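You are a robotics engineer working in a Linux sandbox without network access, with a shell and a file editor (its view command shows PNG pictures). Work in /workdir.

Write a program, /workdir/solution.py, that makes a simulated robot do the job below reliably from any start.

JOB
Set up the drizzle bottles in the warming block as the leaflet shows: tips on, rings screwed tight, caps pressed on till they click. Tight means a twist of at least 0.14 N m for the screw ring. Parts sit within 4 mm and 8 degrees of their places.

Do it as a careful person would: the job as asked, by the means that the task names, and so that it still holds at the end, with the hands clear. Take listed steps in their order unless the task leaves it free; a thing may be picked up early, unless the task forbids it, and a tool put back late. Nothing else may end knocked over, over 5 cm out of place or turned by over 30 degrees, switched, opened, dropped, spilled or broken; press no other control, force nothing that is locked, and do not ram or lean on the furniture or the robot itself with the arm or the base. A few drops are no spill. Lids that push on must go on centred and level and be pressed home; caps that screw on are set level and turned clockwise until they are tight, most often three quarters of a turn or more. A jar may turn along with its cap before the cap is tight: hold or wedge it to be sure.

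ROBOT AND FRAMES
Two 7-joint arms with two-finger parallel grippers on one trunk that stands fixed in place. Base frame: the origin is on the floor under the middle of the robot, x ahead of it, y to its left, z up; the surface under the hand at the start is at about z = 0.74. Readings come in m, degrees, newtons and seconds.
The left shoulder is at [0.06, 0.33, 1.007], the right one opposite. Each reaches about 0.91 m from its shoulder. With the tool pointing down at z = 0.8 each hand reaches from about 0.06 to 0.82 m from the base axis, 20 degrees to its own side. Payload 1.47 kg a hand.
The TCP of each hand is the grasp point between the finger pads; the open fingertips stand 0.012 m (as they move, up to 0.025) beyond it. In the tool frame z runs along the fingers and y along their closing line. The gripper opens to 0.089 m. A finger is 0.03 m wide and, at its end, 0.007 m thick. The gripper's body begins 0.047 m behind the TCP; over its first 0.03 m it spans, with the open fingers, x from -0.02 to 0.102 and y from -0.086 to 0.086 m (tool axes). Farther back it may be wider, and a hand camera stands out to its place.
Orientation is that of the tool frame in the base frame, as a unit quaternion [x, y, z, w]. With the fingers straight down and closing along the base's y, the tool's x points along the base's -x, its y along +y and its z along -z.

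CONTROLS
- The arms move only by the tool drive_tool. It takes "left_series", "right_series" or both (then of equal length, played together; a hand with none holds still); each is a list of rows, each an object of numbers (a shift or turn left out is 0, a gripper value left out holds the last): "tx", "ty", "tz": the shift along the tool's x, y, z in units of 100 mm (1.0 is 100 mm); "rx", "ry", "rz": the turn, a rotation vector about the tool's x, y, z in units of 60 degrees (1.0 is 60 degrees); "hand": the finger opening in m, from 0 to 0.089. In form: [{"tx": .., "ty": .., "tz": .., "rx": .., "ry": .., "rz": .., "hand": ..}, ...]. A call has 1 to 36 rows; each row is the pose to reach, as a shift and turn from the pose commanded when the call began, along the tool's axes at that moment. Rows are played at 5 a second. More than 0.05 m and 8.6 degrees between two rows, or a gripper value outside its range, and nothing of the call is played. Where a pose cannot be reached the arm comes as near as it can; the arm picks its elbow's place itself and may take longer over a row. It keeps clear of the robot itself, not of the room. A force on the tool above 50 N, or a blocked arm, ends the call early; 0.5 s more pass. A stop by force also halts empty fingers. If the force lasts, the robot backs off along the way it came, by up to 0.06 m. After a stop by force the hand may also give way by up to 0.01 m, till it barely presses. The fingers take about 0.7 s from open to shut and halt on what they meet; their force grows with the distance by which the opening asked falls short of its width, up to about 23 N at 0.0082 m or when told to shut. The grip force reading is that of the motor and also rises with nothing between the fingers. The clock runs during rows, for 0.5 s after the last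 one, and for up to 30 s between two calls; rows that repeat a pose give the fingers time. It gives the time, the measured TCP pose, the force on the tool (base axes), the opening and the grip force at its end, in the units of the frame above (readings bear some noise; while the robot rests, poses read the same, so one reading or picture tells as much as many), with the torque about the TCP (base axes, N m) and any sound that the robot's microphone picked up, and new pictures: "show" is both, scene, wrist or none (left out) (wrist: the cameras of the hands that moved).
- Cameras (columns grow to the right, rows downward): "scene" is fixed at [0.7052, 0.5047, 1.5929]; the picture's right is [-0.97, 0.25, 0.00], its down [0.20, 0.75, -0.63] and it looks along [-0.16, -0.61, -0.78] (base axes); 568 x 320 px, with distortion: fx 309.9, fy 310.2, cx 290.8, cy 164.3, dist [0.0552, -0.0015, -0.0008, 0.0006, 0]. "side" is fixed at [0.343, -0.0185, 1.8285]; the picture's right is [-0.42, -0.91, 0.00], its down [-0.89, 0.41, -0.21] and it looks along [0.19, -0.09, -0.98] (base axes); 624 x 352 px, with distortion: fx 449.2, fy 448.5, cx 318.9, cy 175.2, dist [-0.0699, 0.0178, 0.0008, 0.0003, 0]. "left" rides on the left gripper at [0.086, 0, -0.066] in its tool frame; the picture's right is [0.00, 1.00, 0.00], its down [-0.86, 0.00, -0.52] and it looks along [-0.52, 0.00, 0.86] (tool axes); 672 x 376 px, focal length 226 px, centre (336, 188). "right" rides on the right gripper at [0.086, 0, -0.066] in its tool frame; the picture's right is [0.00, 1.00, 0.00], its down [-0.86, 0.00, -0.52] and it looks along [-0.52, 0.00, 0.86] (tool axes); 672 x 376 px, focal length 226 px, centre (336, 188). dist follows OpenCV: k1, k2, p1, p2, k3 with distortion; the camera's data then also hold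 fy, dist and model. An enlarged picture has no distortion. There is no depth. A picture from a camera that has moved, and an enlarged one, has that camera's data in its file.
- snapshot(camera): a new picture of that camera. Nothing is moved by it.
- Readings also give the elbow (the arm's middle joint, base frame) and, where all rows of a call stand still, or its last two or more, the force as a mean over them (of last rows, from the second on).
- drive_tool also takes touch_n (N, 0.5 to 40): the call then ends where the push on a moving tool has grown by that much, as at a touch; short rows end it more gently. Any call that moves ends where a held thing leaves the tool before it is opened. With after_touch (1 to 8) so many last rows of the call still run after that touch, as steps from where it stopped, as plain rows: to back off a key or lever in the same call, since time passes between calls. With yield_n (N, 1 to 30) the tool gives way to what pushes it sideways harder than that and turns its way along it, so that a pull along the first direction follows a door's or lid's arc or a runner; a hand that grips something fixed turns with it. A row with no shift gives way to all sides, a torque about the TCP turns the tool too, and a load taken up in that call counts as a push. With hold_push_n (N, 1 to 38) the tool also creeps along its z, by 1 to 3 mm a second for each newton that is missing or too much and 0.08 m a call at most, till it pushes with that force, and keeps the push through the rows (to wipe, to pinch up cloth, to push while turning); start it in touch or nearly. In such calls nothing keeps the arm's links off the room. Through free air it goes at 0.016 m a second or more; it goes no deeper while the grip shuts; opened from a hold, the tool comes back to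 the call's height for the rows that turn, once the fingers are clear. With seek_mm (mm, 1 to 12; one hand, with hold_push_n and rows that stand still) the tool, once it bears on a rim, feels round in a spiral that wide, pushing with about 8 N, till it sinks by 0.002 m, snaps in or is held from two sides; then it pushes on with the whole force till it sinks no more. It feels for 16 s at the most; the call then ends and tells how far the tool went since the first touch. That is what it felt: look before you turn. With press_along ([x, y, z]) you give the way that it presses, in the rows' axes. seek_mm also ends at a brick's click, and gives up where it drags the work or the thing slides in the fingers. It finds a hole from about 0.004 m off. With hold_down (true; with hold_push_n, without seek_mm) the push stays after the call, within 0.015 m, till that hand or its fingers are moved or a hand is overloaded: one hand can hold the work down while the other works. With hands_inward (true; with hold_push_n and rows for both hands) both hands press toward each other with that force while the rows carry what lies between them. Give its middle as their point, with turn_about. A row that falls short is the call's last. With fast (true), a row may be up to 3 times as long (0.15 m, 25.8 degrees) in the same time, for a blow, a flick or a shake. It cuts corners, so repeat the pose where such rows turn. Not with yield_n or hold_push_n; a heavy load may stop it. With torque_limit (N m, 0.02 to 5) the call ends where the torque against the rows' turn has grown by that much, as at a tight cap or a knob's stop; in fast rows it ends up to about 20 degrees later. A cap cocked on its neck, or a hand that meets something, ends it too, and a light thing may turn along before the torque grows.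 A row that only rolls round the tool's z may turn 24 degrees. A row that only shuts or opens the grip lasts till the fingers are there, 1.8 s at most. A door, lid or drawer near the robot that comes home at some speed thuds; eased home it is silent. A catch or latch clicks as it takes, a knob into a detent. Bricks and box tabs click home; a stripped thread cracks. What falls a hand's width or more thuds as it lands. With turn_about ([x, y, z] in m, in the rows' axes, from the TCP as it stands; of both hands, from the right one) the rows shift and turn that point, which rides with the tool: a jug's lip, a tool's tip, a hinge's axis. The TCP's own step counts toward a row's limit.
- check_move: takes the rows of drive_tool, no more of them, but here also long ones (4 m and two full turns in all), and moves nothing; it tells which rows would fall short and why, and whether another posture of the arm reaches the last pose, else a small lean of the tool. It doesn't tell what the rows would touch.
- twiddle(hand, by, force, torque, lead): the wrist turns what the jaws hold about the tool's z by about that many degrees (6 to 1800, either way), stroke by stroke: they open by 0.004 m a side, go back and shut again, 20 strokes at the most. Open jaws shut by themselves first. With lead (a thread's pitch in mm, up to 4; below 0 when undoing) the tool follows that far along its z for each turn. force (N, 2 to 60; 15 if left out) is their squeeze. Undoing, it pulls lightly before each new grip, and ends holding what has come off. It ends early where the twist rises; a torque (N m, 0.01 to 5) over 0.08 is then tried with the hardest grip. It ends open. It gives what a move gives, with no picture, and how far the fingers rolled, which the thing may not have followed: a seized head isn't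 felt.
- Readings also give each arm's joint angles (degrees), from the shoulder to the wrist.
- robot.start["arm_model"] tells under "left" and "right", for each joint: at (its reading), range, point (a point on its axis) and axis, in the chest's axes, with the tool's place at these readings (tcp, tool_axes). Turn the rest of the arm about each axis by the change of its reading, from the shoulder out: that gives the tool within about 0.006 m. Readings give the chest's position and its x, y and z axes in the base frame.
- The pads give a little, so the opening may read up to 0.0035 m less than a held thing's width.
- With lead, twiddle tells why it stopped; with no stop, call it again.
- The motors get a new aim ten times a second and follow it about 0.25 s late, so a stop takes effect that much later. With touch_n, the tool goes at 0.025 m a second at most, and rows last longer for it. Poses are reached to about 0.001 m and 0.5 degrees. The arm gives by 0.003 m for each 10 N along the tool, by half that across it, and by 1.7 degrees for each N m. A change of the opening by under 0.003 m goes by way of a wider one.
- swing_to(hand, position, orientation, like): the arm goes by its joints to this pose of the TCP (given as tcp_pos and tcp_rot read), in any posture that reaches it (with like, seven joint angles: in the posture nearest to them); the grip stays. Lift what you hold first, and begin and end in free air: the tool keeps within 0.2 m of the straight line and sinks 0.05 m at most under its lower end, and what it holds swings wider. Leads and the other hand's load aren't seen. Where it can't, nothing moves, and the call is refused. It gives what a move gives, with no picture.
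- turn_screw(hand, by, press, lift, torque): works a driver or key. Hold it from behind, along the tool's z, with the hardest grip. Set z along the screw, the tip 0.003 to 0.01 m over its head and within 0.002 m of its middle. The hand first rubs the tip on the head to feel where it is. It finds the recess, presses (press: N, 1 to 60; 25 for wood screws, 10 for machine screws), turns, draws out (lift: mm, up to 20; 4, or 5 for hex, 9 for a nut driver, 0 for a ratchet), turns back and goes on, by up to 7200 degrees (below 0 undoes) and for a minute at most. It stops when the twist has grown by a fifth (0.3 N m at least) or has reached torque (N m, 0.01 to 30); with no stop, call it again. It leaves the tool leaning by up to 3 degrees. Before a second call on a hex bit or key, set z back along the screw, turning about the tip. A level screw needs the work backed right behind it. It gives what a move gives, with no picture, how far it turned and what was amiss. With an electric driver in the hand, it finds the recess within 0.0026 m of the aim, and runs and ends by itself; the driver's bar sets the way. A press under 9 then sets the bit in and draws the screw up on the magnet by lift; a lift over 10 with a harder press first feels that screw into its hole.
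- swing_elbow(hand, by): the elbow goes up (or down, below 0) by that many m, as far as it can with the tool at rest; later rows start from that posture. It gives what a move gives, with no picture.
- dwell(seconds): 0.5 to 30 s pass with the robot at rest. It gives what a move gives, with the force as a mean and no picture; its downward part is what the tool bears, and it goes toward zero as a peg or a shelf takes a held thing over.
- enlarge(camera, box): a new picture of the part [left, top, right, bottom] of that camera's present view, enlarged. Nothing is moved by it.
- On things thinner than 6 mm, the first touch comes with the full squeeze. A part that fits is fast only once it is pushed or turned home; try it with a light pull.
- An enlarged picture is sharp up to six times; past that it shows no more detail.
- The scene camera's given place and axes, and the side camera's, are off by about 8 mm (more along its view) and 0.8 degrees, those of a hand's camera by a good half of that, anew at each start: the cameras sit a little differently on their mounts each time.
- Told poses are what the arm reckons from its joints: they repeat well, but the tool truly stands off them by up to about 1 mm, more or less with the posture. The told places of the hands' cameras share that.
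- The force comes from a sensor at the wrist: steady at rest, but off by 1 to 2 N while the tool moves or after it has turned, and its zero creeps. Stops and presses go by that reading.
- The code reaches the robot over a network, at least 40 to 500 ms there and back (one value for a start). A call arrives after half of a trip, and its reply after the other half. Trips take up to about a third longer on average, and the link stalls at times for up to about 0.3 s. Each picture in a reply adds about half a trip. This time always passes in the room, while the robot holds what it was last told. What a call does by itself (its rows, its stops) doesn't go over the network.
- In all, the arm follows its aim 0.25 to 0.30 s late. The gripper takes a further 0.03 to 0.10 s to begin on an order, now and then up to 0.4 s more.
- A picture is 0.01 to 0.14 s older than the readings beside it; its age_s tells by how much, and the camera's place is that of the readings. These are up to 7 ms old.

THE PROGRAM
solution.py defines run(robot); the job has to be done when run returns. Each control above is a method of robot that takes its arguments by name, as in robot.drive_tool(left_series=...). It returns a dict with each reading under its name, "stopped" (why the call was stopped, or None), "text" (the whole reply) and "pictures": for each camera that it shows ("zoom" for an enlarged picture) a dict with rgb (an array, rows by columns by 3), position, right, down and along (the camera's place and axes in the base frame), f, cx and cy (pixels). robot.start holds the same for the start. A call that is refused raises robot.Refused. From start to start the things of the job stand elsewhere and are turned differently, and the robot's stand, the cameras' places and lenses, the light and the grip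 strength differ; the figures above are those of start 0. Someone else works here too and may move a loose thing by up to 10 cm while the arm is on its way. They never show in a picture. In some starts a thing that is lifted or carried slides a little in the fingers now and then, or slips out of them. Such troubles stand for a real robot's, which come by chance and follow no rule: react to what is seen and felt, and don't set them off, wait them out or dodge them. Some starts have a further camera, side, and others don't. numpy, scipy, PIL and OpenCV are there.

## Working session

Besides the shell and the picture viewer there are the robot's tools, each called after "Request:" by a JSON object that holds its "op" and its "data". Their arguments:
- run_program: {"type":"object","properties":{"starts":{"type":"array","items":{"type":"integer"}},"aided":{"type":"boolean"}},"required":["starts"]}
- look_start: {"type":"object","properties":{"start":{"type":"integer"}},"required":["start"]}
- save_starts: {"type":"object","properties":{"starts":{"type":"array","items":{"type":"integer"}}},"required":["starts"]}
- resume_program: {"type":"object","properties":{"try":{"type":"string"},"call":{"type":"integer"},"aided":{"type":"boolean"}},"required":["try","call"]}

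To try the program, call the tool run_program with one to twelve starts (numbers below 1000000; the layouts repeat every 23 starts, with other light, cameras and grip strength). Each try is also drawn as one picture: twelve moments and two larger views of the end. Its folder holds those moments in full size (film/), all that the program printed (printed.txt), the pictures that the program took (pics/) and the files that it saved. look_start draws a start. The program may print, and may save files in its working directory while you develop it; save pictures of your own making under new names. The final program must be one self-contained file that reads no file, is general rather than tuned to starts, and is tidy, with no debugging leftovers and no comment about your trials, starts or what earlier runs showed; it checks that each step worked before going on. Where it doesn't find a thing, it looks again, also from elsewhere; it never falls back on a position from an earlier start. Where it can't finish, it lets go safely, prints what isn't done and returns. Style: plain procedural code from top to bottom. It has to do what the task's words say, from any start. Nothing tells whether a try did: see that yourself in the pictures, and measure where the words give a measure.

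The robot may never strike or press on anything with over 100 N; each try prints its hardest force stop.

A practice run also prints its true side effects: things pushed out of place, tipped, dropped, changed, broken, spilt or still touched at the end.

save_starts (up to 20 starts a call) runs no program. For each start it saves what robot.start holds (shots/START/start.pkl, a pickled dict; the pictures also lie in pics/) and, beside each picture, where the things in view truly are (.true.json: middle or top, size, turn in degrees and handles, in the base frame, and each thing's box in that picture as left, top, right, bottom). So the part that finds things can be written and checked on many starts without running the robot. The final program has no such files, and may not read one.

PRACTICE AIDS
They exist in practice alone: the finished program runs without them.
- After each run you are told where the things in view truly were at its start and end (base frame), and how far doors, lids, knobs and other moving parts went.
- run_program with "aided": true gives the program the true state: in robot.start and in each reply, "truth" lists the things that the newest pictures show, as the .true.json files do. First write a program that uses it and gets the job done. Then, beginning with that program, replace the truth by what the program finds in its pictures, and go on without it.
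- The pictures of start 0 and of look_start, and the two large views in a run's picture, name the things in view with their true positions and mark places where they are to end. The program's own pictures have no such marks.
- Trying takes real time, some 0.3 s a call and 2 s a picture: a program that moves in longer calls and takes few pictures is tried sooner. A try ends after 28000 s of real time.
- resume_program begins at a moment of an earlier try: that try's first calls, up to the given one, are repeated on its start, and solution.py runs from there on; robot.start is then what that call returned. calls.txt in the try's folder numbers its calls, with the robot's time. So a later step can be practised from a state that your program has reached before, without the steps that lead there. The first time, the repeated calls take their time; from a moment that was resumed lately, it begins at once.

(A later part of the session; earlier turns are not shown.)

```bash
cd /workdir; cat dev/src/p40_plan.py
```

```text
# ---------------------------------------------------------------------------------------------
# Choosing a hand and a grip that suit both where a part lies and where it is to go
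# ---------------------------------------------------------------------------------------------
APPROACH = 0.085
FAIR_COST = 9.0
# The opening for gripping a part across its axis, and for pinching it any way round.
OPEN_FOR = {"bottle": 0.062, "tip": 0.037, "ring": 0.048, "cap": 0.026}
PINCH_OPEN = {"bottle": 0.08, "tip": 0.058, "ring": 0.054, "cap": 0.034}
# The stretch of each part's axis to grip, and how much of it makes a firm hold.
GRIP_ZONE = {"bottle": (0.046, 0.080, 0.020), "tip": (0.003, 0.015, 0.008),
             "ring": (0.002, 0.019, 0.010), "cap": (0.002, 0.016, 0.009)}
# What the fingers must leave free of a part and of its seat: (half width, from, to) along its axis.
KEEP_FREE = {"bottle": [(0.04, 0.03, 0.046)], "tip": [(0.0075, -0.016, 0.0015), (0.022, -0.035, -0.022)],
             "ring": [(0.022, -0.03, -0.006)], "cap": [(0.006, -0.025, -0.004), (0.018, -0.04, -0.025)]}
# How far above its seat a part leaves the seat in view, and how far above it it may first touch something.
HOVER = {"bottle": 0.08, "tip": 0.045, "ring": 0.075, "cap": 0.04}
ENTRY = {"bottle": WELL_DEPTH, "tip": 0.007, "ring": 0.016, "cap": 0.008}


@functools.cache
def grips_for(kind, seating):
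    """For each lean of the tool against a part's axis, the tool's poses in the part's frame that hold it, with costs.

    For seating, the fingers must also leave room for what the part goes on."""
    low, high, firm = GRIP_ZONE[kind]
    end, grips = fingertip(WIDTH[kind]), []
    across, depth = (a.ravel() for a in np.meshgrid(np.arange(-16, 17) * 0.0015, np.arange(-0.004, 0.024, 0.001)))
    axis = np.linspace(low, high, 16)[:, None] * UP
    free = np.array([[x, 0, z] for half, a, b in KEEP_FREE[kind]
                     for x in np.linspace(-half, half, 9) for z in np.linspace(a, b, 4)])
    free = free if seating else free[free[:, 2] > 0]
    for lean in [*range(-170, 101, 10), 107, *range(120, 181, 10)]:
        rot = tool_axes(0.0, lean)
        tools = frame(rot, UP * (low + high) / 2 - np.c_[across, 0 * across, end - depth] @ rot.T)
        on_axis, on_free = place(inverse(tools), axis), place(inverse(tools), free)
        within = np.min([0.0145 - np.abs(on_axis[..., 0]), end - on_axis[..., 2], on_axis[..., 2] + 0.008], 0)
        hold = np.clip(within / 0.005, 0, 1).mean(1) * (high - low) / firm
        overlap = np.minimum(0.0155 - np.abs(on_free[..., 0]), end - on_free[..., 2]).max(1, initial=-1.0)
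        good = ((hold > 0.55) & (overlap < -0.0022)
                & (clearance(tools, body_balls(WIDTH[kind]), part_boxes(dict(kind=kind, pose=frame()))) > 0))
        cost = 6 * (1 - np.minimum(hold, 1)) + 40 * np.abs(across) + abs(lean) / 40
        cost += 1.5 * (kind == "ring" and lean != 0)
        if good.any():
            grips.append((tools[good], cost[good]))
    return grips


def fingertip_gap(poses, kind, opening, boxes):
    return clearance(poses, np.vstack([finger_balls(WIDTH[kind])[:8], finger_balls(opening)[:8]]), boxes)


def crowding(poses, kind, opening, without):
    """The cost of how near the open gripper comes to things when it goes in to poses (inf: too near)."""
    way = np.stack([backed_off(poses, back) for back in (0.0, 0.02, 0.05, APPROACH)])
    fingers = np.vstack([finger_balls(WIDTH[kind]), finger_balls(opening)])
    gap = np.minimum(clearance(way, fingers, thing_boxes(without)),
                     clearance(way, body_balls(opening), obstacles(without)) / 2).min(0)
    grounded = clearance(way, fingers, floor_boxes()).min(0) < 0.0012
    return np.where((gap < 0.0015) | grounded, np.inf, 5 * np.clip(1 - gap / 0.012, 0, 1) ** 2)


def reaching(hand, poses, cost, ends):
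    """Adds to the cost of tool poses how awkward they and the poses ends(poses) are for the arm. Also gives joints.

    Poses like those that have failed before cost more."""
    joints = np.zeros((len(poses), 7))
    cost = cost + 3.0 * sum(alike(poses, failed, 0.1) for by, failed in world["failed"] if by == hand)
    for end in [None] + ends:
        open_ = np.flatnonzero(np.isfinite(cost))
        if not len(open_):
            break
        if end is None:
            joints[open_], awkward = postures(hand, poses[open_])
            gap = arm_clearance(hand, joints[open_], obstacles() + robot_boxes(hand))
            cost[open_] += awkward + np.where(gap < 0.004, np.inf, 3 * np.clip(1 - gap / 0.03, 0, 1))
        else:
            there, awkward = postures(hand, end(poses[open_]), joints[open_])
            gap = np.minimum(arm_clearance(hand, there, robot_boxes(hand)),
                             clearance(end(poses[open_]), body_balls(WIDE_OPEN), robot_boxes(hand)))
            cost[open_] += 0.3 * awkward + np.where(gap < 0, np.inf, 2 * np.clip(1 - gap / 0.06, 0, 1))
    return joints, cost


def best_picks(part, frames, tools, costs, opening):
    """For each hand the best way to take a part with the tool at one of tools in one of frames."""
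    poses = frames[:, None] @ tools
    gap = fingertip_gap(poses, part["kind"], opening, floor_boxes())
    cost = np.where(gap > 0.0018, costs + np.clip((0.005 - gap) / 0.003, 0, 1), np.inf)
    best = cost.argmin(1)
    poses, cost = poses[np.arange(len(best)), best], cost.min(1)
    cost += crowding(poses, part["kind"], opening, [part]) + angle_between(poses[:, :3, 2], -UP) / 40
    ends = [lambda pose: backed_off(pose, APPROACH), lambda pose: shifted(pose, 0.05 * UP)]
    for hand in HANDS:
        joints, total = reaching(hand, poses, cost, ends)
        total -= 1.5 * alike(poses, tool_pose(hand), 0.22)
        k = total.argmin()
        if np.isfinite(total[k]):
            yield dict(part=part, hand=hand, pick=poses[k], pick_joints=joints[k], tool=tools[best[k]],
                       opening=opening, cost=total[k])


def pick_options(part, lay_at=None):
    """Ways to take a part up, the best first. With lay_at it must be possible to lay it down so tilted."""
    kind, options = part["kind"], []
    spun = part["pose"] @ frame(turn(UP, np.arange(0, 360, 90 if kind == "bottle" else 15)))
    for tools, costs in grips_for(kind, lay_at is None):
        if lay_at is not None:
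            laid = resting_poses(kind, lay_at, [[0.0, 0.0, TABLE_Z]], [0.0])[:, None] @ tools
            costs = np.where(fingertip_gap(laid, kind, OPEN_FOR[kind], floor_boxes()[:1]).max(0) > 0.002, costs, np.inf)
        downward = (spun @ tools[0])[:, 2, 2] < -0.33
        if downward.any():
            options += best_picks(part, spun[downward], tools, costs, OPEN_FOR[kind])
    return sorted(options, key=lambda option: option["cost"])


def pinch_options(part):
    """Ways to pinch a part wherever the fingers meet it, the best first; such a hold only serves to move it."""
    kind, opening, options = part["kind"], PINCH_OPEN[part["kind"]], []
    across, depth = (a.ravel() for a in np.meshgrid([-0.011, -0.007, 0.0, 0.007, 0.011], [0.002, 0.005, 0.01]))
    tools = frame(at=np.c_[across, 0 * across, depth - fingertip(WIDTH[kind])])
    gripper, circle = np.vstack([finger_balls(opening), body_balls(opening)]), np.arange(0, 360, 30)
    for lean in (0, 15, 30, 45):
        rots = tool_axes(circle, lean)[:, None] @ turn(UP, circle)
        frames = frame(rots.reshape(-1, 3, 3), centre_of(part))
        costs = np.where(clearance(frames[:, None] @ tools, gripper, part_boxes(part)) > 0.002,
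                         5 - 200 * np.minimum(depth, 0.0145 - np.abs(across)), np.inf)
        options += best_picks(part, frames, tools, costs, opening)
    return sorted((dict(option, tool=inverse(part["pose"]) @ option["pick"]) for option in options),
                  key=lambda option: option["cost"])


def place_option(hand, kind, tool, targets, rise, without):
    """The best of some poses for a part that is held with the tool at tool in its frame."""
    poses = targets @ tool
    cost = np.where(poses[:, 2, 2] < 0.35, 0.0, np.inf)
    cost[np.isfinite(cost)] = crowding(poses[np.isfinite(cost)], kind, OPEN_FOR[kind], without)
    joints, cost = reaching(hand, poses, cost, [lambda p: shifted(p, rise * UP), lambda p: backed_off(p, rise)])
    k = cost.argmin()
    return dict(target=targets[k], put=poses[k], put_joints=joints[k], cost=cost[k])


def best_plan(picks, places):
    """The cheapest pair of a way to pick and one of places(pick), or None."""
    best = None
    for pick in picks:
        if best is not None and pick["cost"] > best["cost"]:
            break
        for put in places(pick):
            if pick["cost"] + put["cost"] < (np.inf if best is None else best["cost"]):
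                best = {**pick, **put, "cost": pick["cost"] + put["cost"]}
    return best


def stack_in(well):
    """The parts at a well, from the bottle up."""
    return [part for kind in SEAT for part in world["parts"] if part["well"] == well and part["kind"] == kind]


def well_floor(well):
    return world["block"] @ frame(at=[0, (well - 1) * WELL_PITCH, -WELL_DEPTH])


def seat_pose(kind, well):
    """Where a part is to be let go in a well or on the bottle there."""
    if kind == "bottle":
        return well_floor(well)
    foot = place(stack_in(well)[0]["pose"], [UP * (THREAD_START if kind == "ring" else SEAT[kind])])[0]
    return frame(world["block"][:3, :3], foot)


def seat_option(hand, part, tool, well, rise=None):
    kind = part["kind"]
    targets = seat_pose(kind, well) @ frame(turn(UP, np.arange(0, 360, 90 if kind == "bottle" else 15)))
    return dict(place_option(hand, kind, tool, targets, rise or HOVER[kind], [part] + stack_in(well)), well=well)


def resting_poses(kind, tilt, spots, yaws):
    """Poses of a part so tilted with its middle over spots and its lowest point just over them, either side up."""
    rots = np.array([turn(UP, yaw) @ turn([0, 1, 0], tilt) @ turn(UP, spin) for yaw in yaws for spin in (0, 180)])
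    poses = frame(rots, -rots[:, :, 2] * HEIGHT[kind] / 2)
    poses = shifted(poses, (0.001 - lowest(kind, poses))[:, None] * UP)
    return shifted(poses, np.array(spots)[:, None]).reshape(-1, 4, 4)


def free_spots(part):
    """Some flat, roomy places on the board or the table within easy reach."""
    board, room = (world["board"], BOARD_SIZE / 2), HEIGHT[part["kind"]] / 2 + 0.02
    spots = np.array(list(itertools.product(np.arange(0.38, 0.72, 0.02), np.arange(-0.36, 0.37, 0.02), [TABLE_Z])))
    on_board = inside(board, spots, -room)
    spots = (spots + on_board[:, None] * BOARD_SIZE[2] * UP)[on_board | ~inside(board, spots, room)]
    gap = clearance(frame(at=spots + 0.01 * UP), np.zeros((1, 4)), thing_boxes([part])) - room
    cost = length(spots[:, :2] - [0.52, 0.0]) - 4 * np.minimum(gap, 0.08)
    cost[(gap < 0) | inside(block_box(), spots, 0.08)] = np.inf
    chosen = []
    for _ in range(5):
        chosen.append(spots[cost.argmin()])
        cost[length(spots - chosen[-1]) < 0.08] += 1.0
    return chosen


def lay_option(hand, part, tool, tilt):
    targets = resting_poses(part["kind"], tilt, free_spots(part), np.arange(0, 360 if tilt else 180, 30))
    return dict(place_option(hand, part["kind"], tool, targets, 0.04, [part]), well=None)


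def plan_seating(part, wells):
    """A plan that takes a part straight to one of these wells, or None."""
    return best_plan(pick_options(part),
                     lambda pick: [seat_option(pick["hand"], part, pick["tool"], well) for well in wells])


def plan_laying(picks, tilt):
    """A plan that takes a part in one of these ways and lays it down so tilted, or None."""
    return best_plan(picks[:12], lambda pick: [lay_option(pick["hand"], pick["part"], pick["tool"], tilt)])


def first_fair(plans):
    """The first of these plans whose cost is fair, else the cheapest, or None."""
    best = None
    for plan in filter(None, plans):
        best = plan if best is None or plan["cost"] < best["cost"] else best
        if best["cost"] < FAIR_COST:
            break
    return best


def relay_plans(part):
    """Plans that lay a part down again where and how it is easier to take, the most useful first."""
    tilt = tilt_of(part["pose"])
    same = min(REST_TILTS[part["kind"]], key=lambda rest: abs(rest - tilt))
    for lay_at in (105, 125) if tilt > 135 else sorted({0, same}):
        yield plan_laying(pick_options(part, lay_at), lay_at)
    yield plan_laying(pinch_options(part), same)


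def gets_boxed_in(part):
    """Whether a part stands so near the block that it would be hard to take with the bottles set up."""
    if not inside(block_box(), [centre_of(part)], 0.1)[0]:
        return False
    parts = world["parts"]
    world["parts"] = [dict(kind=kind, pose=shifted(well_floor(well), SEAT[kind] * UP))
                      for kind in SEAT for well in WELLS]
    options = pick_options(part)
    world["parts"] = parts
    return not options or options[0]["cost"] > FAIR_COST - 2
```

```bash
cd /workdir; cat dev/src/p45_look.py
```

```text
# ---------------------------------------------------------------------------------------------
# Looking
# ---------------------------------------------------------------------------------------------
# The share of its outline that must lie on edges for a seated part to count as there.
SEATED_SHARE = {"bottle": 0.2, "tip": 0.2, "ring": 0.16, "cap": 0.27}


def look(robot, hand, point, radius):
    """A view of what lies within radius of a point, enlarged."""
    tool, focal, size = tool_pose(hand), *world["lens"][hand]
    seen = place(inverse(tool @ CAMERA_ON_TOOL @ world["mount"][hand]), [point])[0]
    half = size / 2 * np.clip(focal * radius / seen[2] / (size[1] / 2), 1 / 6, 1)
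    middle = np.clip(size / 2 + focal * seen[:2] / seen[2], half, size - half)
    reply = robot.enlarge(camera=hand, box=[round(edge) for edge in np.r_[middle - half, middle + half]])
    return make_view(reply["pictures"]["zoom"], hand, tool, opening_of(hand))


def held_boxes(hand, tool):
    part = world["held"].get(hand)
    return [] if part is None else part_boxes(dict(part, pose=tool @ part["grip"]))


def within_reach(hand, pose, pivot):
    """The pose, tilted about pivot toward the shoulder as far as it takes to reach it with ease, or None."""
    tilts = np.arange(0.0, 50.0, 5.0)
    across = unit(np.cross(pivot - world["arms"][hand]["point"][0], UP))
    poses = frame(turn(across, tilts), pivot) @ shifted(pose, -pivot)
    cost = postures(hand, poses)[1] + tilts / 5
    cost[clearance(poses, carried_balls(hand), obstacles() + robot_boxes(hand)) < 0.01] = np.inf
    return poses[cost.argmin()] if np.isfinite(cost.min()) else None


def look_from(robot, hand, point, heading, lean, distance, radius):
    """Takes the camera to that distance from a point and looks at it. Returns the view in a list, if there is one."""
    rot = tool_axes(heading, lean)
    sight = CAMERA_ON_TOOL[:3, :3] @ unit([0.0, -0.28, 1.0])
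    pose = within_reach(hand, frame(rot, point - rot @ (distance * sight + CAMERA_ON_TOOL[:3, 3])), point)
    if pose is None:
        return []
    travel(robot, hand, pose)
    return [look(robot, hand, point, radius)]


def around(point, reach):
    """A point and its six neighbours."""
    return point + reach * np.vstack([np.zeros(3), np.eye(3), -np.eye(3)])


def look_twice(robot, hand, point, radius, boxes, probes=None):
    """Two views of a point from the best places beside the tool's present one; boxes are what may hide it.

    With probes, the hand goes farther to get those points in view."""
    start, balls, things = tool_pose(hand), carried_balls(hand), obstacles()
    shifts = np.array([[0, 0, 0], [0, 0.035, 0], [0, -0.035, 0], [0, 0.02, -0.015], [0, -0.02, -0.015],
                       [0.035, 0, -0.005], [-0.035, 0, -0.005]])
    if probes is None:
        probes = around(point, 0.25 * radius)
    else:
        shifts = np.vstack([shifts, 2.5 * shifts[1:], [[0, 0, -0.08], [0.06, 0, -0.06], [-0.06, 0, -0.06]]])
    poses, (focal, size) = start @ frame(at=shifts), world["lens"][hand]
    eyes, seen = (poses @ CAMERA_ON_TOOL)[:, :3, 3], place(inverse(poses @ CAMERA_ON_TOOL), probes)
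    missed = (np.abs(seen[..., :2]) * focal > seen[..., 2:] * size / 2).any(-1)
    missed |= [hidden(probes, eye, finger_boxes(pose, opening_of(hand)) + held_boxes(hand, pose) + boxes)
               for pose, eye in zip(poses, eyes)]
    awkward = (postures(hand, poses, joints_of(hand))[1] > 12) & shifts.any(1)
    cost = np.where(awkward, np.inf, 4 * missed.mean(1) + 2 * length(shifts))
    pairs = cost + cost[:, None] - np.minimum(angle_between(eyes - point, (eyes - point)[:, None]), 22) / 15
    least = min(0.008, clearance(start, balls, things) - 0.0005)
    for pair in zip(*np.unravel_index(np.argsort(pairs, None), pairs.shape)):
        stops = shifts[[0, *pair, 0]]
        if clearance(start @ frame(at=np.linspace(stops[:-1], stops[1:], 8)), balls, things).min() >= least:
            break
    views = []
    for k in pair:
        move(robot, hand, poses[k])
        views.append(dict(look(robot, hand, point, radius), blinds=held_boxes(hand, tool_pose(hand))))
    return views


def forget(part):
    world["parts"] = [other for other in world["parts"] if other is not part]


def set_block(block):
    """Notes the block's pose; what stands in it goes along."""
    for part in world["parts"]:
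        if part["well"] is not None:
            part["pose"] = block @ inverse(world["block"]) @ part["pose"]
    world["block"] = block
    world.setdefault("board", block @ frame(at=[BOARD_AHEAD, 0, -BLOCK_SIZE[2] - BOARD_SIZE[2] / 2]))


def block_is_there(view):
    return fit_block([view], world["block"], [0.005, 0.005, 0.001, 1.0], thing_boxes()[1:]) is not None


def find_block(robot, hand):
    """Finds the block and, by it, how the hand's camera sits on its mount. Returns the views taken."""
    for x, y in ((0.6, 0.05), (0.68, 0.15), (0.52, -0.08)):
        views = look_from(robot, hand, np.array([x, SIDE[hand] * y, TABLE_Z]), 0.0, 17.0, 0.44, 0.23)
        if world["block"] is not None and (not views or block_is_there(views[0])):
            block = world["block"]
        else:
            block = spot_block(views[0]) if views else None
        if block is None:
            continue
        if hand not in world["calibrated"]:
            world["block"] = block
            toward = angle_about(UP, np.eye(3)[0], block[:3, 3] - world["arms"][hand]["point"][0])
            point = block[:3, 3] + [0, 0.03 * SIDE[hand], 0]
            for heading, lean in ((115, 0), (0, 0), (0, 45), (-115, 0)):
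                views += look_from(robot, hand, point, toward + heading, lean, 0.26, 0.135)
            block = calibrate(hand, views, block)
        if block is not None:
            world["calibrated"].add(hand)
            set_block(block)
            return views
    raise RuntimeError("the warming block wasn't found")


def survey(robot):
    """Looks the table over from above with both hand cameras and lists the loose parts anew."""
    world.update(surveyed=False, parts=[part for part in world["parts"] if part["well"] is not None])
    views, (ahead, aside) = [], world["dice"].uniform(-0.05, 0.05, 2) * (world["labels"] is not None)
    for hand in HANDS:
        make_room(robot, hand)
        set_opening(robot, hand, WIDE_OPEN)
        views += find_block(robot, hand)
        far, middle = world["block"][0, 3] + 0.09, world["board"][1, 3]
        for x, y in ((far, 0.06), (far, 0.36), (0.43, 0.36), (0.43, 0.06)):
            point = np.array([x + ahead, middle + SIDE[hand] * (y + aside), TABLE_Z])
            views += look_from(robot, hand, point, 0.0, 17.0, 0.44, 0.23)
    world["parts"] += find_parts(views, world["parts"])
    world["labels"] = world["labels"] or read_labels(views, thing_boxes()[1:])
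    world["surveyed"] = world["labels"] is not None


def look_closely(robot, hand, part):
    """Measures a loose part anew from where the hand is poised to take it."""
    kind, boxes = part["kind"], thing_boxes([part])
    views = look_twice(robot, hand, centre_of(part), HEIGHT[kind] / 2 + 0.03, boxes)
    fits = scan(views, kind, place(part["pose"], [anchor_of(kind)])[0], 0.02, boxes)
    fits.sort(key=lambda fit: -fit["share"])
    fit = measured(views, polish(views, fits[:2], boxes), boxes) if fits else None
    if fit is None or (length(centre_of(fit) - centre_of(part)) > 0.035 and fit["share"] < 0.42):
        world["mirages"].append((kind, centre_of(part)))
        world["surveyed"] = False
        raise RuntimeError(f"a {kind} isn't where it was seen")
    same = (length(centre_of(fit) - centre_of(part)) < 0.01
            and angle_between(fit["pose"][:3, 2], part["pose"][:3, 2]) < 30)
    part.update(pose=fit["pose"], tints=fit["tints"] + (part["tints"] if same else []))


def fit_near(views, layers, pose, pivot, spread, boxes):
    """The best of several fits of stacked parts that start from around a pose."""
    return best_of([fit_stack(views, layers, shifted(pose, start), pivot, spread,
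                              [0.001, 0.0007, 0.0005, 0.0003, 0.0002], boxes) for start in around(0.0, spread[:3])])


def other_boxes(well):
    return thing_boxes(stack_in(well))


def tip_shows(views, tip):
    """Whether the cone and nozzle of a tip stand on their bottle."""
    _, share = fit_edges(views, outline_of({"tip": 0.0}, above=0.015),
                         lambda x, view: inverse(camera_of(view)) @ shifted(tip["pose"], x),
                         [0.002, 0.002, 0.002], [0.0015, 0.001, 0.0005, 0.0003, 0.0002], other_boxes(tip["well"]))
    return share > 0.2


def find_well(robot, hand, well):
    """Measures the block from where the hand hovers over a well. Returns whether it is there."""
    mouth, edges = well_floor(well)[:3, 3] + WELL_DEPTH * UP, place(world["block"], block_outline(None, None)[0][::6])
    views = look_twice(robot, hand, mouth, 0.09, thing_boxes()[1:], edges[length(edges - mouth) < 0.13])
    block = fit_block(views, world["block"], [0.004, 0.004, 0.001, 1.0], thing_boxes()[1:])
    if block is not None:
        set_block(block)
    return block is not None


def find_stack(robot, hand, well):
    """Measures what stands in a well from where the hand hovers over it. Returns whether all of it is there."""
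    stack = stack_in(well)
    top = max(HEIGHT["bottle"], SEAT[stack[-1]["kind"]] + HEIGHT[stack[-1]["kind"]] / 2)
    point = place(stack[0]["pose"], [top * UP])[0]
    views = look_twice(robot, hand, point, 0.04, other_boxes(well), around(point, [0.01, 0.01, 0.018]))
    fit = fit_near(views, {part["kind"]: SEAT[part["kind"]] for part in stack}, stack[0]["pose"], top,
                   [0.002, 0.002, 0.001, 1, 1, 3], other_boxes(well))
    if fit["share"] < 0.2:
        return False
    for part in stack:
        part["pose"] = shifted(fit["pose"], SEAT[part["kind"]] * fit["pose"][:3, 2])
    return len(stack) == 1 or tip_shows(views, stack[1])


def find_grip(robot, hand):
    """Measures how the held part sits in the fingers."""
    part, tool = world["held"][hand], tool_pose(hand)
    kind, part["pose"] = part["kind"], tool @ part["grip"]
    if not holds(hand, kind):
        raise RuntimeError(f"a {kind} has slipped in the fingers")
    view = look(robot, hand, centre_of(part), HEIGHT[kind] / 2 + 0.02)
    pivot = sum(GRIP_ZONE[kind][:2]) / 2
    fit = fit_near([view], {kind: 0.0}, part["pose"], pivot, [0.0012, 0.0012, 0.003, 2, 2, 1], [])
    if fit["share"] > 0.2:
        part["grip"] = inverse(tool) @ fit["pose"]


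def inspect(robot, hand, part):
    """Measures a seated part. Returns how far it stands over its noted place, or None if it's gone.

    A tip that stands proud counts as loose; one that is gone from under a ring is struck off."""
    kind, boxes, anchor = part["kind"], other_boxes(part["well"]), anchor_of(part["kind"])
    views = look_twice(robot, hand, place(part["pose"], [anchor])[0], 0.04, boxes)
    fit = fit_near(views, {kind: 0.0}, part["pose"], anchor[2], [0.002, 0.002, 0.004, 3, 3, 3], boxes)
    if fit["share"] < SEATED_SHARE[kind] or (kind == "tip" and not tip_shows(views, dict(part, pose=fit["pose"]))):
        return None
    offset = place(fit["pose"], [anchor])[0] - place(part["pose"], [anchor])[0]
    part["pose"] = shifted(part["pose"], offset * [1, 1, 0])
    if kind == "tip" and offset[2] > 0.004:
        part["fast"] = False
    for tip in (other for other in stack_in(part["well"]) if kind == "ring" and other["kind"] == "tip"):
        tip["pose"][:2, 3] = part["pose"][:2, 3]
        if not tip_shows(views, tip):
            forget(tip)
            part["fast"] = world["surveyed"] = False
    return offset[2]
```

```bash
cd /workdir; cat dev/src/p50_job.py; sed -n 515,530p solution.py
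```

```text
# ---------------------------------------------------------------------------------------------
# Handling one part
# ---------------------------------------------------------------------------------------------
def has_tip(ring):
    return any(part["kind"] == "tip" for part in stack_in(ring["well"]))


def open_wells(part):
    """The wells that a part may go to, if it's the turn of its kind."""
    level = list(SEAT).index(part["kind"])
    if level != min(len(stack_in(well)) for well in WELLS):
        return []
    wells = [well for well in WELLS if len(stack_in(well)) == level]
    if level > 0 or (filling_of(part) is None and len(wells) == 1):
        return wells
    return [well for well in wells if world["labels"][well] == filling_of(part)]


def plan_for(part):
    """A plan to seat a part or, failing that, to lay it where it can be taken better."""
    seating = plan_seating(part, open_wells(part)) if open_wells(part) else None
    if seating is not None and part.get("laid"):
        return seating
    return first_fair(itertools.chain([seating], relay_plans(part)))


def feel_toward(robot, hand, target, step, force=4.0):
    """Moves toward target till the tool touches something. Returns the reply and how far it stayed short."""
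    way = unit(target[:3, 3] - tool_pose(hand)[:3, 3])
    reply = glide(robot, hand, target, step, touch_n=force)
    return reply, (target[:3, 3] - tool_pose(hand)[:3, 3]) @ way


def let_go(robot, hand, opening, back):
    set_opening(robot, hand, opening)
    world["held"].pop(hand, None)
    glide(robot, hand, backed_off(tool_pose(hand), back))


def poise(robot, part, plan):
    """Takes a hand to a part and plans anew from a close look, till the plan stands. Returns that plan."""
    for looks in range(4):
        hand, ready = plan["hand"], backed_off(plan["pick"], APPROACH)
        if abs(opening_of(hand) - plan["opening"]) > 0.002:
            set_opening(robot, hand, plan["opening"])
        if looks and alike(ready, tool_pose(hand), 0.08):
            move(robot, hand, ready)
            return plan
        make_room(robot, hand)
        travel(robot, hand, ready, plan["pick_joints"])
        look_closely(robot, hand, part)
        plan = plan_for(part)
        if plan is None:
            break
    raise RuntimeError(f"no grasp suits a {part['kind']}")


def hold(hand, part, grip, lay_at=None):
    """Notes that a part is in the hand."""
    forget(part)
    part.update(grip=grip, lay_at=lay_at, well=None, tries=0)
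    world["held"][hand] = part


def roll_over(robot, hand, bottle):
    """Turns a bottle that lies on a long edge, and is held by two others, till it will settle on a face."""
    middle = centre_of(bottle)
    turned = frame(turn(bottle["pose"][:3, 2], 30.0), middle + 0.012 * UP) @ shifted(tool_pose(hand), -middle)
    glide(robot, hand, shifted(tool_pose(hand), 0.012 * UP))
    glide(robot, hand, turned, touch_n=5.0)
    feel_toward(robot, hand, shifted(tool_pose(hand), -0.018 * UP), 0.002)


def take_up(robot, part, plan):
    """Grasps a loose part and lifts it."""
    part["tries"] += 1
    plan = poise(robot, part, plan)
    kind, hand, pick = part["kind"], plan["hand"], plan["pick"]
    _, short = feel_toward(robot, hand, backed_off(pick, 0.012), 0.015)
    if short < 0.003:
        reply, short = feel_toward(robot, hand, pick, 0.002)
        if short < 0.004:
            if reply["stopped"]:
                glide(robot, hand, backed_off(tool_pose(hand), 0.0015))
            set_opening(robot, hand, 0.0)
            if holds(hand, kind) or (plan["opening"] == PINCH_OPEN[kind] and not is_empty(hand)):
                hold(hand, part, inverse(tool_pose(hand)) @ pick @ inverse(plan["tool"]),
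                     None if plan["well"] is not None else round(tilt_of(plan["target"])))
                move(robot, hand, shifted(tool_pose(hand), 0.05 * UP))
                return
            if kind == "bottle" and tilt_of(part["pose"]) > 45 and opening_of(hand) > WIDTH[kind]:
                roll_over(robot, hand, part)
            world["surveyed"] = not is_empty(hand)
    world["failed"].append((hand, pick))
    let_go(robot, hand, plan["opening"], APPROACH - 0.01)
    raise RuntimeError(f"a {kind} wasn't grasped")


def release(robot, hand, depth):
    """Lowers the held part by up to depth till it bears on something, and lets go."""
    part = world["held"][hand]
    feel_toward(robot, hand, shifted(tool_pose(hand), -depth * UP), 0.002 + depth / 50, 3.0)
    part["pose"] = tool_pose(hand) @ part["grip"]
    pose = squared_up(part, 45)
    drop = lowest(part["kind"], pose) - floors_near(centre_of(part), 0.0)[-1]
    part.update(pose=shifted(pose, -drop * UP), tries=0, laid=True)
    world["parts"].append(part)
    let_go(robot, hand, max(OPEN_FOR[part["kind"]], opening_of(hand) + 0.01), 0.05)


def lay_down(robot, hand):
    """Puts the held part down on a free spot."""
    part = world["held"][hand]
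    tilts = ([] if part["lay_at"] is None else [part["lay_at"]]) + list(REST_TILTS[part["kind"]]) + [125]
    options = (lay_option(hand, part, inverse(part["grip"]), tilt) for tilt in tilts)
    option = next((option for option in options if np.isfinite(option["cost"])), None)
    if option is None:
        travel(robot, hand, frame(tool_axes(0.0, 0.0), free_spots(part)[0] + 0.15 * UP))
        release(robot, hand, 0.15)
    else:
        travel(robot, hand, shifted(option["put"], 0.04 * UP), option["put_joints"])
        _, short = feel_toward(robot, hand, shifted(option["put"], 0.008 * UP), 0.015)
        release(robot, hand, 0.014 if short < 0.002 else 0.001)


def press_cap(robot, hand, put, heard):
    """Presses a cap that has found the nozzle till it clicks. Returns whether it did."""
    for force in (8.0, 16.0, 25.0):
        if "snap" not in heard:
            heard = feel_toward(robot, hand, shifted(put, -0.012 * UP), 0.0015, force)[0].get("heard") or ""
    return "snap" in heard


def seat(robot, hand, option):
    """Lowers the held part into a well or onto the bottle there and lets go once it's home."""
    part, well = world["held"][hand], option["well"]
    kind = part["kind"]
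    part["tries"] += 1
    travel(robot, hand, shifted(option["put"], HOVER[kind] * UP), option["put_joints"])
    if not (find_well if kind == "bottle" else find_stack)(robot, hand, well):
        world["doubtful"].add(well)
        world["failed"].append((hand, option["put"]))
        raise RuntimeError(f"the seat for a {kind} doesn't look as it should")
    find_grip(robot, hand)
    target = frame(option["target"][:3, :3], seat_pose(kind, well)[:3, 3])
    put = target @ inverse(part["grip"])
    if not np.isfinite(place_option(hand, kind, inverse(part["grip"]), target[None], 0.02, stack_in(well))["cost"]):
        raise RuntimeError(f"a {kind} has shifted in the fingers")
    move(robot, hand, shifted(put, HOVER[kind] * UP))
    reply, short = feel_toward(robot, hand, shifted(put, (ENTRY[kind] + 0.005) * UP), 0.015)
    if short < 0.002:
        move(robot, hand, shifted(put, (ENTRY[kind] + 0.003) * UP))
        reply, _ = feel_toward(robot, hand, shifted(put, -0.006 * UP), 0.002)
    for force in (8.0, 12.0, 15.0) * (kind == "bottle"):
        if 0.002 < tool_pose(hand)[2, 3] - put[2, 3] < WELL_DEPTH - 0.004:
            feel_toward(robot, hand, shifted(put, -0.006 * UP), 0.002, force)
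    home = holds(hand, kind) and tool_pose(hand)[2, 3] - put[2, 3] < 0.0035
    if home and kind == "cap":
        home = press_cap(robot, hand, put, reply.get("heard") or "")
    if not home:
        glide(robot, hand, shifted(put, HOVER[kind] * UP))
        raise RuntimeError(f"a {kind} didn't go home")
    part.update(pose=target, well=well, fast=kind != "ring", tries=0)
    world["parts"].append(part)
    let_go(robot, hand, OPEN_FOR[kind], 0.07)
    world["doubtful"].add(well)
    if inspect(robot, hand, part) is not None:
        world["doubtful"].discard(well)


def deliver(robot, hand):
    """Seats the held part if that can be done, else puts it down."""
    part = world["held"][hand]
    wells = open_wells(part) if part["lay_at"] is None and part["tries"] < MOST_TRIES and not world["doubtful"] else []
    option = min((seat_option(hand, part, inverse(part["grip"]), well) for well in wells),
                 key=lambda option: option["cost"], default=None)
    if option is not None and np.isfinite(option["cost"]):
        seat(robot, hand, option)
    else:
        lay_down(robot, hand)


def poise_over(robot, part):
    """Takes the handier hand over a seated part. Returns the hand and the tool's axes for gripping it from above."""
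    upright = frame(tool_axes(0.0, 0.0), TOP_GRIP * UP)
    options = {hand: seat_option(hand, dict(kind="ring"), upright, part["well"], 0.015) for hand in HANDS}
    hand = min(HANDS, key=lambda hand: options[hand]["cost"])
    make_room(robot, hand)
    set_opening(robot, hand, OPEN_FOR["ring"])
    ready = within_reach(hand, backed_off(options[hand]["put"], 0.075), centre_of(part))
    if ready is None:
        raise RuntimeError("a well is out of reach")
    travel(robot, hand, ready, options[hand]["put_joints"])
    return hand, options[hand]["put"][:3, :3]


def grip_seated(robot, part):
    """Grips a part on a bottle from above. Returns the hand and the pose that it came down from."""
    kind, (hand, axes) = part["kind"], poise_over(robot, part)
    ready = tool_pose(hand)
    if inspect(robot, hand, part) is not None:
        grasp = frame(axes, part["pose"][:3, 3] + TOP_GRIP * UP)
        move(robot, hand, ready)
        if (feel_toward(robot, hand, backed_off(grasp, 0.025), 0.015)[1] < 0.003
                and feel_toward(robot, hand, grasp, 0.003)[1] < 0.003):
            set_opening(robot, hand, 0.0)
            if holds(hand, kind):
                return hand, ready
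            if opening_of(hand) < WIDTH[kind]:
                forget(part)
                world["surveyed"] = False
        let_go(robot, hand, OPEN_FOR[kind], 0.03)
        glide(robot, hand, ready)
    world["doubtful"].add(part["well"])
    raise RuntimeError(f"a {kind} on its bottle wasn't gripped")


def twist(robot, hand, by, **options):
    return note(robot.twiddle(hand=hand, by=by, force=20, lead=np.sign(by) * 1000 * THREAD_PITCH, **options))


def tighten(robot, ring):
    """Screws a ring that sits on its thread down till it's tight."""
    ring["tries"] += 1
    (hand, ready), stopped = grip_seated(robot, ring), None
    for _ in range(4):
        stopped = stopped or twist(robot, hand, 800, torque=TIGHT)["stopped"]
    glide(robot, hand, backed_off(tool_pose(hand), 0.03))
    travel(robot, hand, ready)
    ring["pose"][2, 3] = stack_in(ring["well"])[0]["pose"][2, 3] + SEAT["ring"]
    over = inspect(robot, hand, ring)
    ring["fast"] = "torque asked for" in (stopped or "") and over is not None and abs(over) < 0.003 and has_tip(ring)
    if not ring["fast"]:
        ring["pose"][2, 3] += np.clip(over or 0.0, 0.0, THREAD_START - SEAT["ring"])
        raise RuntimeError("a ring isn't tight yet")


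def press_home(robot, cap):
    """Presses on a cap that was left on its nozzle without a click being heard."""
    cap["tries"] += 1
    hand, _ = grip_seated(robot, cap)
    clicked = press_cap(robot, hand, tool_pose(hand), "")
    let_go(robot, hand, OPEN_FOR["cap"], 0.07)
    over = inspect(robot, hand, cap)
    cap["fast"] = over is not None and (clicked or over < 0.002)


def take_off(robot, part):
    """Takes a part that doesn't sit right off its bottle again."""
    hand, _ = grip_seated(robot, part)
    if part["kind"] == "ring":
        for _ in range(3):
            twist(robot, hand, -900)
            if holds(hand, "ring"):
                break
        else:
            glide(robot, hand, backed_off(tool_pose(hand), 0.07))
            raise RuntimeError("a ring didn't come off")
    hold(hand, part, inverse(frame(tool_axes(0.0, 0.0), TOP_GRIP * UP)))
    move(robot, hand, shifted(tool_pose(hand), 0.06 * UP))


def review(robot, well):
    """Looks at what stands in a well. If the topmost part isn't there, it's struck off and a new survey is due."""
    stack = stack_in(well)
    if stack and inspect(robot, poise_over(robot, stack[-1])[0], stack[-1]) is not None:
        world["doubtful"].discard(well)
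        return
    world["surveyed"] = False
    if stack:
        forget(stack.pop())
    if not stack:
        world["doubtful"].discard(well)


def suppose_seated(kind, well):
    """Notes that a part may already sit at a well, which is then to be reviewed."""
    pose = shifted(seat_pose(kind, well), (kind == "ring") * (SEAT["ring"] - THREAD_START) / 2 * UP)
    world["parts"].append(dict(kind=kind, pose=pose, well=well, fast=kind in ("bottle", "tip"), tries=0, tints=[]))
    world["doubtful"].add(well)


# ---------------------------------------------------------------------------------------------
# The job
# ---------------------------------------------------------------------------------------------
def steps_left():
    done = {(part["kind"], part["well"]) for part in world["parts"] if part["well"] is not None and part["fast"]}
    return [(kind, well) for kind in SEAT for well in WELLS if (kind, well) not in done]


def fetch_next(robot):
    """Takes up the part whose turn it is, but first any that the set-up bottles would box in."""
    loose = [part for part in world["parts"] if part["well"] is None]
    loose.sort(key=lambda part: (part["tries"], -tilt_of(part["pose"])))
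    due = [part for part in loose if open_wells(part)]
    boxed_in = (part for part in loose
                if part["kind"] != "bottle" and part["tries"] < 2 and not open_wells(part) and gets_boxed_in(part))
    in_the_way = (part for part in loose for other in due if 0 < length(centre_of(part) - centre_of(other)) < 0.09)
    plan = first_fair(plan_for(part) for part in itertools.chain(boxed_in, due, in_the_way))
    if plan is None:
        kind, well = steps_left()[0]
        if any(part["kind"] == kind for part in loose):
            world["surveyed"] = False
        else:
            suppose_seated(kind, well)
        raise RuntimeError(f"no {kind} is at hand")
    take_up(robot, plan["part"], plan)


def next_step(robot):
    slack = [part for part in world["parts"] if part["well"] is not None and not part["fast"]]
    if world["held"]:
        deliver(robot, next(iter(world["held"])))
    elif not world["surveyed"]:
        survey(robot)
    elif world["doubtful"]:
        review(robot, min(world["doubtful"]))
    elif slack and slack[0]["kind"] == "ring" and slack[0]["tries"] < 3 and has_tip(slack[0]):
        tighten(robot, slack[0])
    elif slack and slack[0]["kind"] == "cap" and slack[0]["tries"] < 2:
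        press_home(robot, slack[0])
    elif slack:
        take_off(robot, slack[0])
    else:
        fetch_next(robot)


def take_stock(robot):
    """After a setback: notes whether a held part has been lost. One lost over its seat may have fallen into place."""
    note(robot.dwell(seconds=1.0))
    for hand, part in list(world["held"].items()):
        if not holds(hand, part["kind"]):
            part["tries"] = MOST_TRIES
        if is_empty(hand):
            del world["held"][hand]
            world["surveyed"] = False
            for well in open_wells(part):
                if length((tool_pose(hand) @ part["grip"] - seat_pose(part["kind"], well))[:2, 3]) < 0.01:
                    suppose_seated(part["kind"], well)


def attempt(robot, step, *arguments):
    """Carries a step out. Returns whether it went through."""
    try:
        step(robot, *arguments)
        return True
    except (RuntimeError, ValueError, robot.Refused) as trouble:
        print("Setback:", trouble)
        take_stock(robot)
        return False


def begin(robot):
    world.clear()
    world.update(parts=[], held={}, failed=[], mirages=[], doubtful=set(), calibrated=set(), surveyed=False, block=None,
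                 labels=None, mount={hand: frame() for hand in HANDS}, dice=np.random.default_rng(0))
    pictures = note(robot.start)["pictures"]
    world["lens"] = {hand: (pictures[hand]["f"], np.array(pictures[hand]["rgb"].shape[1::-1], float)) for hand in HANDS}
    load_arms(robot.start)


def finish(robot):
    """Puts down what is held, takes the hands clear and tells what isn't done."""
    for step, *arguments in ((lay_down,), (lay_down,), (release, 0.35)):
        for hand in list(world["held"]):
            attempt(robot, step, hand, *arguments)
    for hand in HANDS:
        if not attempt(robot, rest, [hand]):
            attempt(robot, glide, hand, shifted(tool_pose(hand), 0.1 * UP))
    left = [f"{kind} at well {well + 1}" for kind, well in steps_left()]
    print("Not done (wells count from the right): " + ", ".join(left) if left else "All three bottles are set up.")


def run(robot):
    begin(robot)
    fewest_left, setbacks = len(steps_left()), 0
    for _ in range(MOST_STEPS):
        setbacks += not attempt(robot, next_step)
        if len(steps_left()) < fewest_left and not world["doubtful"]:
            fewest_left, setbacks = len(steps_left()), 0
        if fewest_left == 0 or setbacks > MOST_SETBACKS:
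            break
    finish(robot)


def read_labels(views, boxes):
    """The colour that the label under each well names, from right to left, or None if they don't show."""
    patch = np.array([[-BLOCK_SIZE[0] / 2 - 0.001, y, z] for y in (-0.012, 0, 0.012) for z in (-0.017, -0.022)])
    seen = [colours_at(views, place(world["block"], patch + [0, k * WELL_PITCH, 0]), -world["block"][:3, 0], boxes)
            for k in (-1, 0, 1)]
    if min(len(colours) for colours in seen) < 3:
        return None
    colours = np.array([np.median(colours, 0) for colours in seen])
    dark = colours.sum(1).argmin()
    pink = np.argmax(np.where(np.arange(3) == dark, -np.inf, pinkness(colours)))
    return ["dark" if k == dark else "pink" if k == pink else "white" for k in range(3)]


# ---------------------------------------------------------------------------------------------
```

```bash
cd /workdir/runs; ls 018_start101; cat 018_start101/printed.txt; echo; cat 018_start107/printed.txt; echo; sed -n 1,5p 018_start101/calls.txt; wc -l 018_start10[17]/calls.txt; cat ../dev/dbg.py | head -120
```

```text
calls.txt
film
film.png
pics
printed.txt
solution.py
Setback: the right arm stopped on its way: stopped in row 8 (right hand): the held thing left the tool; the commanded pose is now the measured one
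Setback: a bottle didn't go home
Setback: a bottle didn't go home
Setback: a bottle didn't go home
Setback: a bottle didn't go home
Setback: a bottle wasn't grasped
Setback: a bottle didn't go home
All three bottles are set up.

Setback: the seat for a bottle doesn't look as it should
Setback: a bottle didn't go home
Setback: a bottle didn't go home
Setback: a bottle didn't go home
Setback: a bottle didn't go home
Setback: the right arm stopped on its way: stopped (right hand): the held thing left the tool; the commanded pose is now the measured one
All three bottles are set up.

1 2.4 s swing_to
2 5.0 s swing_to
3 6.3 s drive_tool
4 7.7 s swing_to
5 9.7 s swing_to
  729 018_start101/calls.txt
  705 018_start107/calls.txt
 1434 total


# ======== development hooks
import resource, pickle, time, sys, traceback
np.set_printoptions(precision=1,suppress=True,linewidth=170)
_LOG=open('log.txt','w'); SHOTS=[]; LAST={'truth':[],'fit':None}
KINDS={'drizzle bottle':'bottle','piping tip':'tip','screw ring':'ring','tip cap':'cap'}
def log(*a):
    print(f"{world.get('reading',{}).get('clock',0):6.1f}",*a,file=_LOG,flush=True)
def pack(p):
    q=dict(p); q['rgb']=cv2.imencode('.png',p['rgb'])[1]; return q
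def col(p): return filling_of(p) if p['kind']=='bottle' else ''
def mm(v): return np.round(np.asarray(v)*1e3,1)
def err(part):
    T=[t for t in LAST['truth'] if KINDS.get(t['name'])==part['kind']]
    if not T: return ''
    c=centre_of(part); t=min(T,key=lambda t:length(np.array(t['centre'])-c))
    return f"err{mm(c-np.array(t['centre']))} tilt {tilt_of(part['pose']):.0f}/{t['tilt']}"
def snap_world():
    import copy
    return copy.deepcopy({k:v for k,v in world.items() if k not in('reading','dice')}|{'reading':{k:v for k,v in world['reading'].items() if k!='pictures'}})
def hook(name,before=None,after=None):
    f=globals()[name]
    def g(*a,**k):
        s=before(*a,**k) if before else None
        r=f(*a,**k)
        if after: after(r,s,*a,**k)
        return r
    globals()[name]=g
class Spy:
    def __init__(s,r): s.r=r; s.Refused=r.Refused; s.start=r.start
    def __getattr__(s,n):
        f=getattr(s.r,n)
        def g(**k):
            try: r=f(**k)
            except s.Refused as e: log('   REFUSED',n,str(e)[:300]); raise
            if r.get('truth'): LAST['truth']=r['truth']
            if 'leant' in r['text']: log('   LEANT',n,[l for l in r['text'].splitlines() if 'leant' in l])
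            if n=='enlarge':
                h=k['camera']; st=[x.name for x in traceback.extract_stack()]
                tag=[x for x in st if x in('survey','look_closely','find_well','find_stack','find_grip','inspect')][-1]
                SHOTS.append(dict(tag=tag,hand=h,pic=pack(r['pictures']['zoom']),tool=tool_pose(h),opening=opening_of(h),truth=r.get('truth'),world=snap_world(),clock=world['reading']['clock']))
            elif n=='twiddle': log('   twiddle',r.get('fingers rolled'),r.get('strokes'),r['stopped'],r.get('heard'),r[k['hand']+'_tcp_pos'],r[k['hand']+'_ft_force'],r[k['hand']+'_joint angles'][6])
            else:
                if r['stopped'] and 'as much as was asked' not in r['stopped']: log('   STOPPED',n,r['stopped'][:250])
                if r.get('heard'): log('   heard',r['heard'])
                odd=[l for l in r['text'].splitlines() if not l.startswith(('clock','left_','right_','chest','stop','heard','truth','fingers rolled','strokes','left joints allow','right joints allow'))]
                if odd: log('   ODD',n,[l[:200] for l in odd])
                if 0 and 'short' in r['text'] or 'near as' in r['text']: log('   TEXT',[l for l in r['text'].splitlines() if 'short' in l or 'near as' in l])
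            return r
        return g
def plan_txt(p):
    t=p['tool']; return f"{p['hand']} w{p['well']} c{p['cost']:.1f} pick{angle_between(p['pick'][:3,2],-UP):.0f} b{np.degrees(np.arctan2(t[0,2],-t[2,2])):.0f}"+(' PINCH' if p['opening']!=OPEN_FOR[p['part']['kind']] else '')
def after_survey(r,s,robot):
    log('survey',world['labels'],'block',mm(world['block'][:3,3]),f"cpu{time.process_time()-s:.0f}")
    LAST['truth']=[t for x in SHOTS if x['tag']=='survey' and x['truth'] for t in x['truth']][-200:]
    for p in world['parts']:
        if p['well'] is None: log('   ',p['kind'],col(p),f"{p['share']:.2f}",mm(centre_of(p)).round(),f"t{tilt_of(p['pose']):.0f}",err(p))
hook('survey',lambda robot:time.process_time(),after_survey)
hook('take_up',lambda robot,part,plan:log('TAKE',part['kind'],col(part),mm(centre_of(part)).round(),f"t{tilt_of(part['pose']):.0f}",plan_txt(plan)),
     lambda r,s,robot,part,plan:log('   held',[(h,opening_of(h)) for h in world['held']]))
hook('poise',None,lambda r,s,*a:log('   plan',plan_txt(r)))
hook('polish',None,lambda r,s,*a:LAST.update(fit=r))
hook('fit_near',None,lambda r,s,*a:LAST.update(fit=r))
hook('look_closely',lambda robot,hand,part:centre_of(part),lambda r,s,robot,hand,part:log(f"   close #{len(SHOTS)-2} {LAST['fit']['share']:.2f} moved{mm(centre_of(part)-s)}",col(part),err(part)))
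hook('seat',lambda robot,hand,o:log('SEAT',world['held'][hand]['kind'],hand,o['well'],f"c{o['cost']:.1f}"))
hook('lay_down',lambda robot,hand:log('LAY',world['held'][hand]['kind'],world['held'][hand]['lay_at']))
hook('tighten',lambda robot,ring:log('TIGHTEN',ring['well']))
hook('take_off',lambda robot,p:log('TAKE OFF',p['kind'],p['well']))
hook('roll_over',lambda *a:log('ROLL OVER'))
hook('tip_shows',None,lambda r,s,*a:LAST['share']<0.4 and log('   tip_shows',round(LAST['share'],2)))
hook('fit_edges',None,lambda r,s,*a,**k:LAST.update(share=r[1]))
hook('clear_way',None,lambda r,s,hand,t,n:r is None and log('   NO WAY',hand,mm(t[:3,3]),joints_of(hand)))
hook('review',lambda robot,w:log('REVIEW',w))
def seat_at(well): return (stack_in(well)[-1]['pose'] if stack_in(well) else world['block'])[:3,3].copy()
for _n in('find_well','find_stack'): hook(_n,lambda robot,hand,well:seat_at(well),lambda r,s,robot,hand,well:log(f"   seat #{len(SHOTS)-2}",r,f"moved{mm(seat_at(well)-s)}",*([f"{LAST['fit']['share']:.2f}",err(stack_in(well)[-1])] if stack_in(well) else [round(LAST['share'],2),mm(world['block'][:3,3])])))
def held_now(hand): p=world['held'][hand]; return dict(p,pose=tool_pose(hand)@p['grip'])
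hook('find_grip',lambda robot,hand:held_now(hand),lambda r,s,robot,hand:log(f"   grip #{len(SHOTS)-1} {LAST['fit']['share']:.2f} moved{mm(centre_of(held_now(hand))-centre_of(s))} turned{angle_between(s['pose'][:3,2],held_now(hand)['pose'][:3,2]):.1f}",'prior',err(s),'fit',err(held_now(hand))))
hook('inspect',lambda robot,hand,part:centre_of(part),lambda r,s,robot,hand,part:log(f"   inspect #{len(SHOTS)-2} {LAST['fit']['share']:.2f}",None if r is None else mm(r),f"moved{mm(centre_of(part)-s)[:2]}",err(LAST['fit'])))
hook('feel_toward',None,lambda r,s,robot,hand,*a:(r[0]['stopped'] or r[1]>0.002) and log(f"   feel short {mm(r[1])} F{r[0][hand+'_ft_force']} open {opening_of(hand)}",'touch' if r[0]['stopped'] else ''))
hook('take_stock',lambda robot:log('SETBACK',sys.exc_info()[1]))
_run=run
def run(robot):
    try: _run(Spy(robot))
    except Exception: log(traceback.format_exc()); print('CRASH',traceback.format_exc()[-200:])
    log('END',steps_left(),f"cpu{time.process_time():.0f}",'MB',resource.getrusage(0).ru_maxrss//1024)
    pickle.dump(SHOTS,open('shots.pkl','wb'))
```

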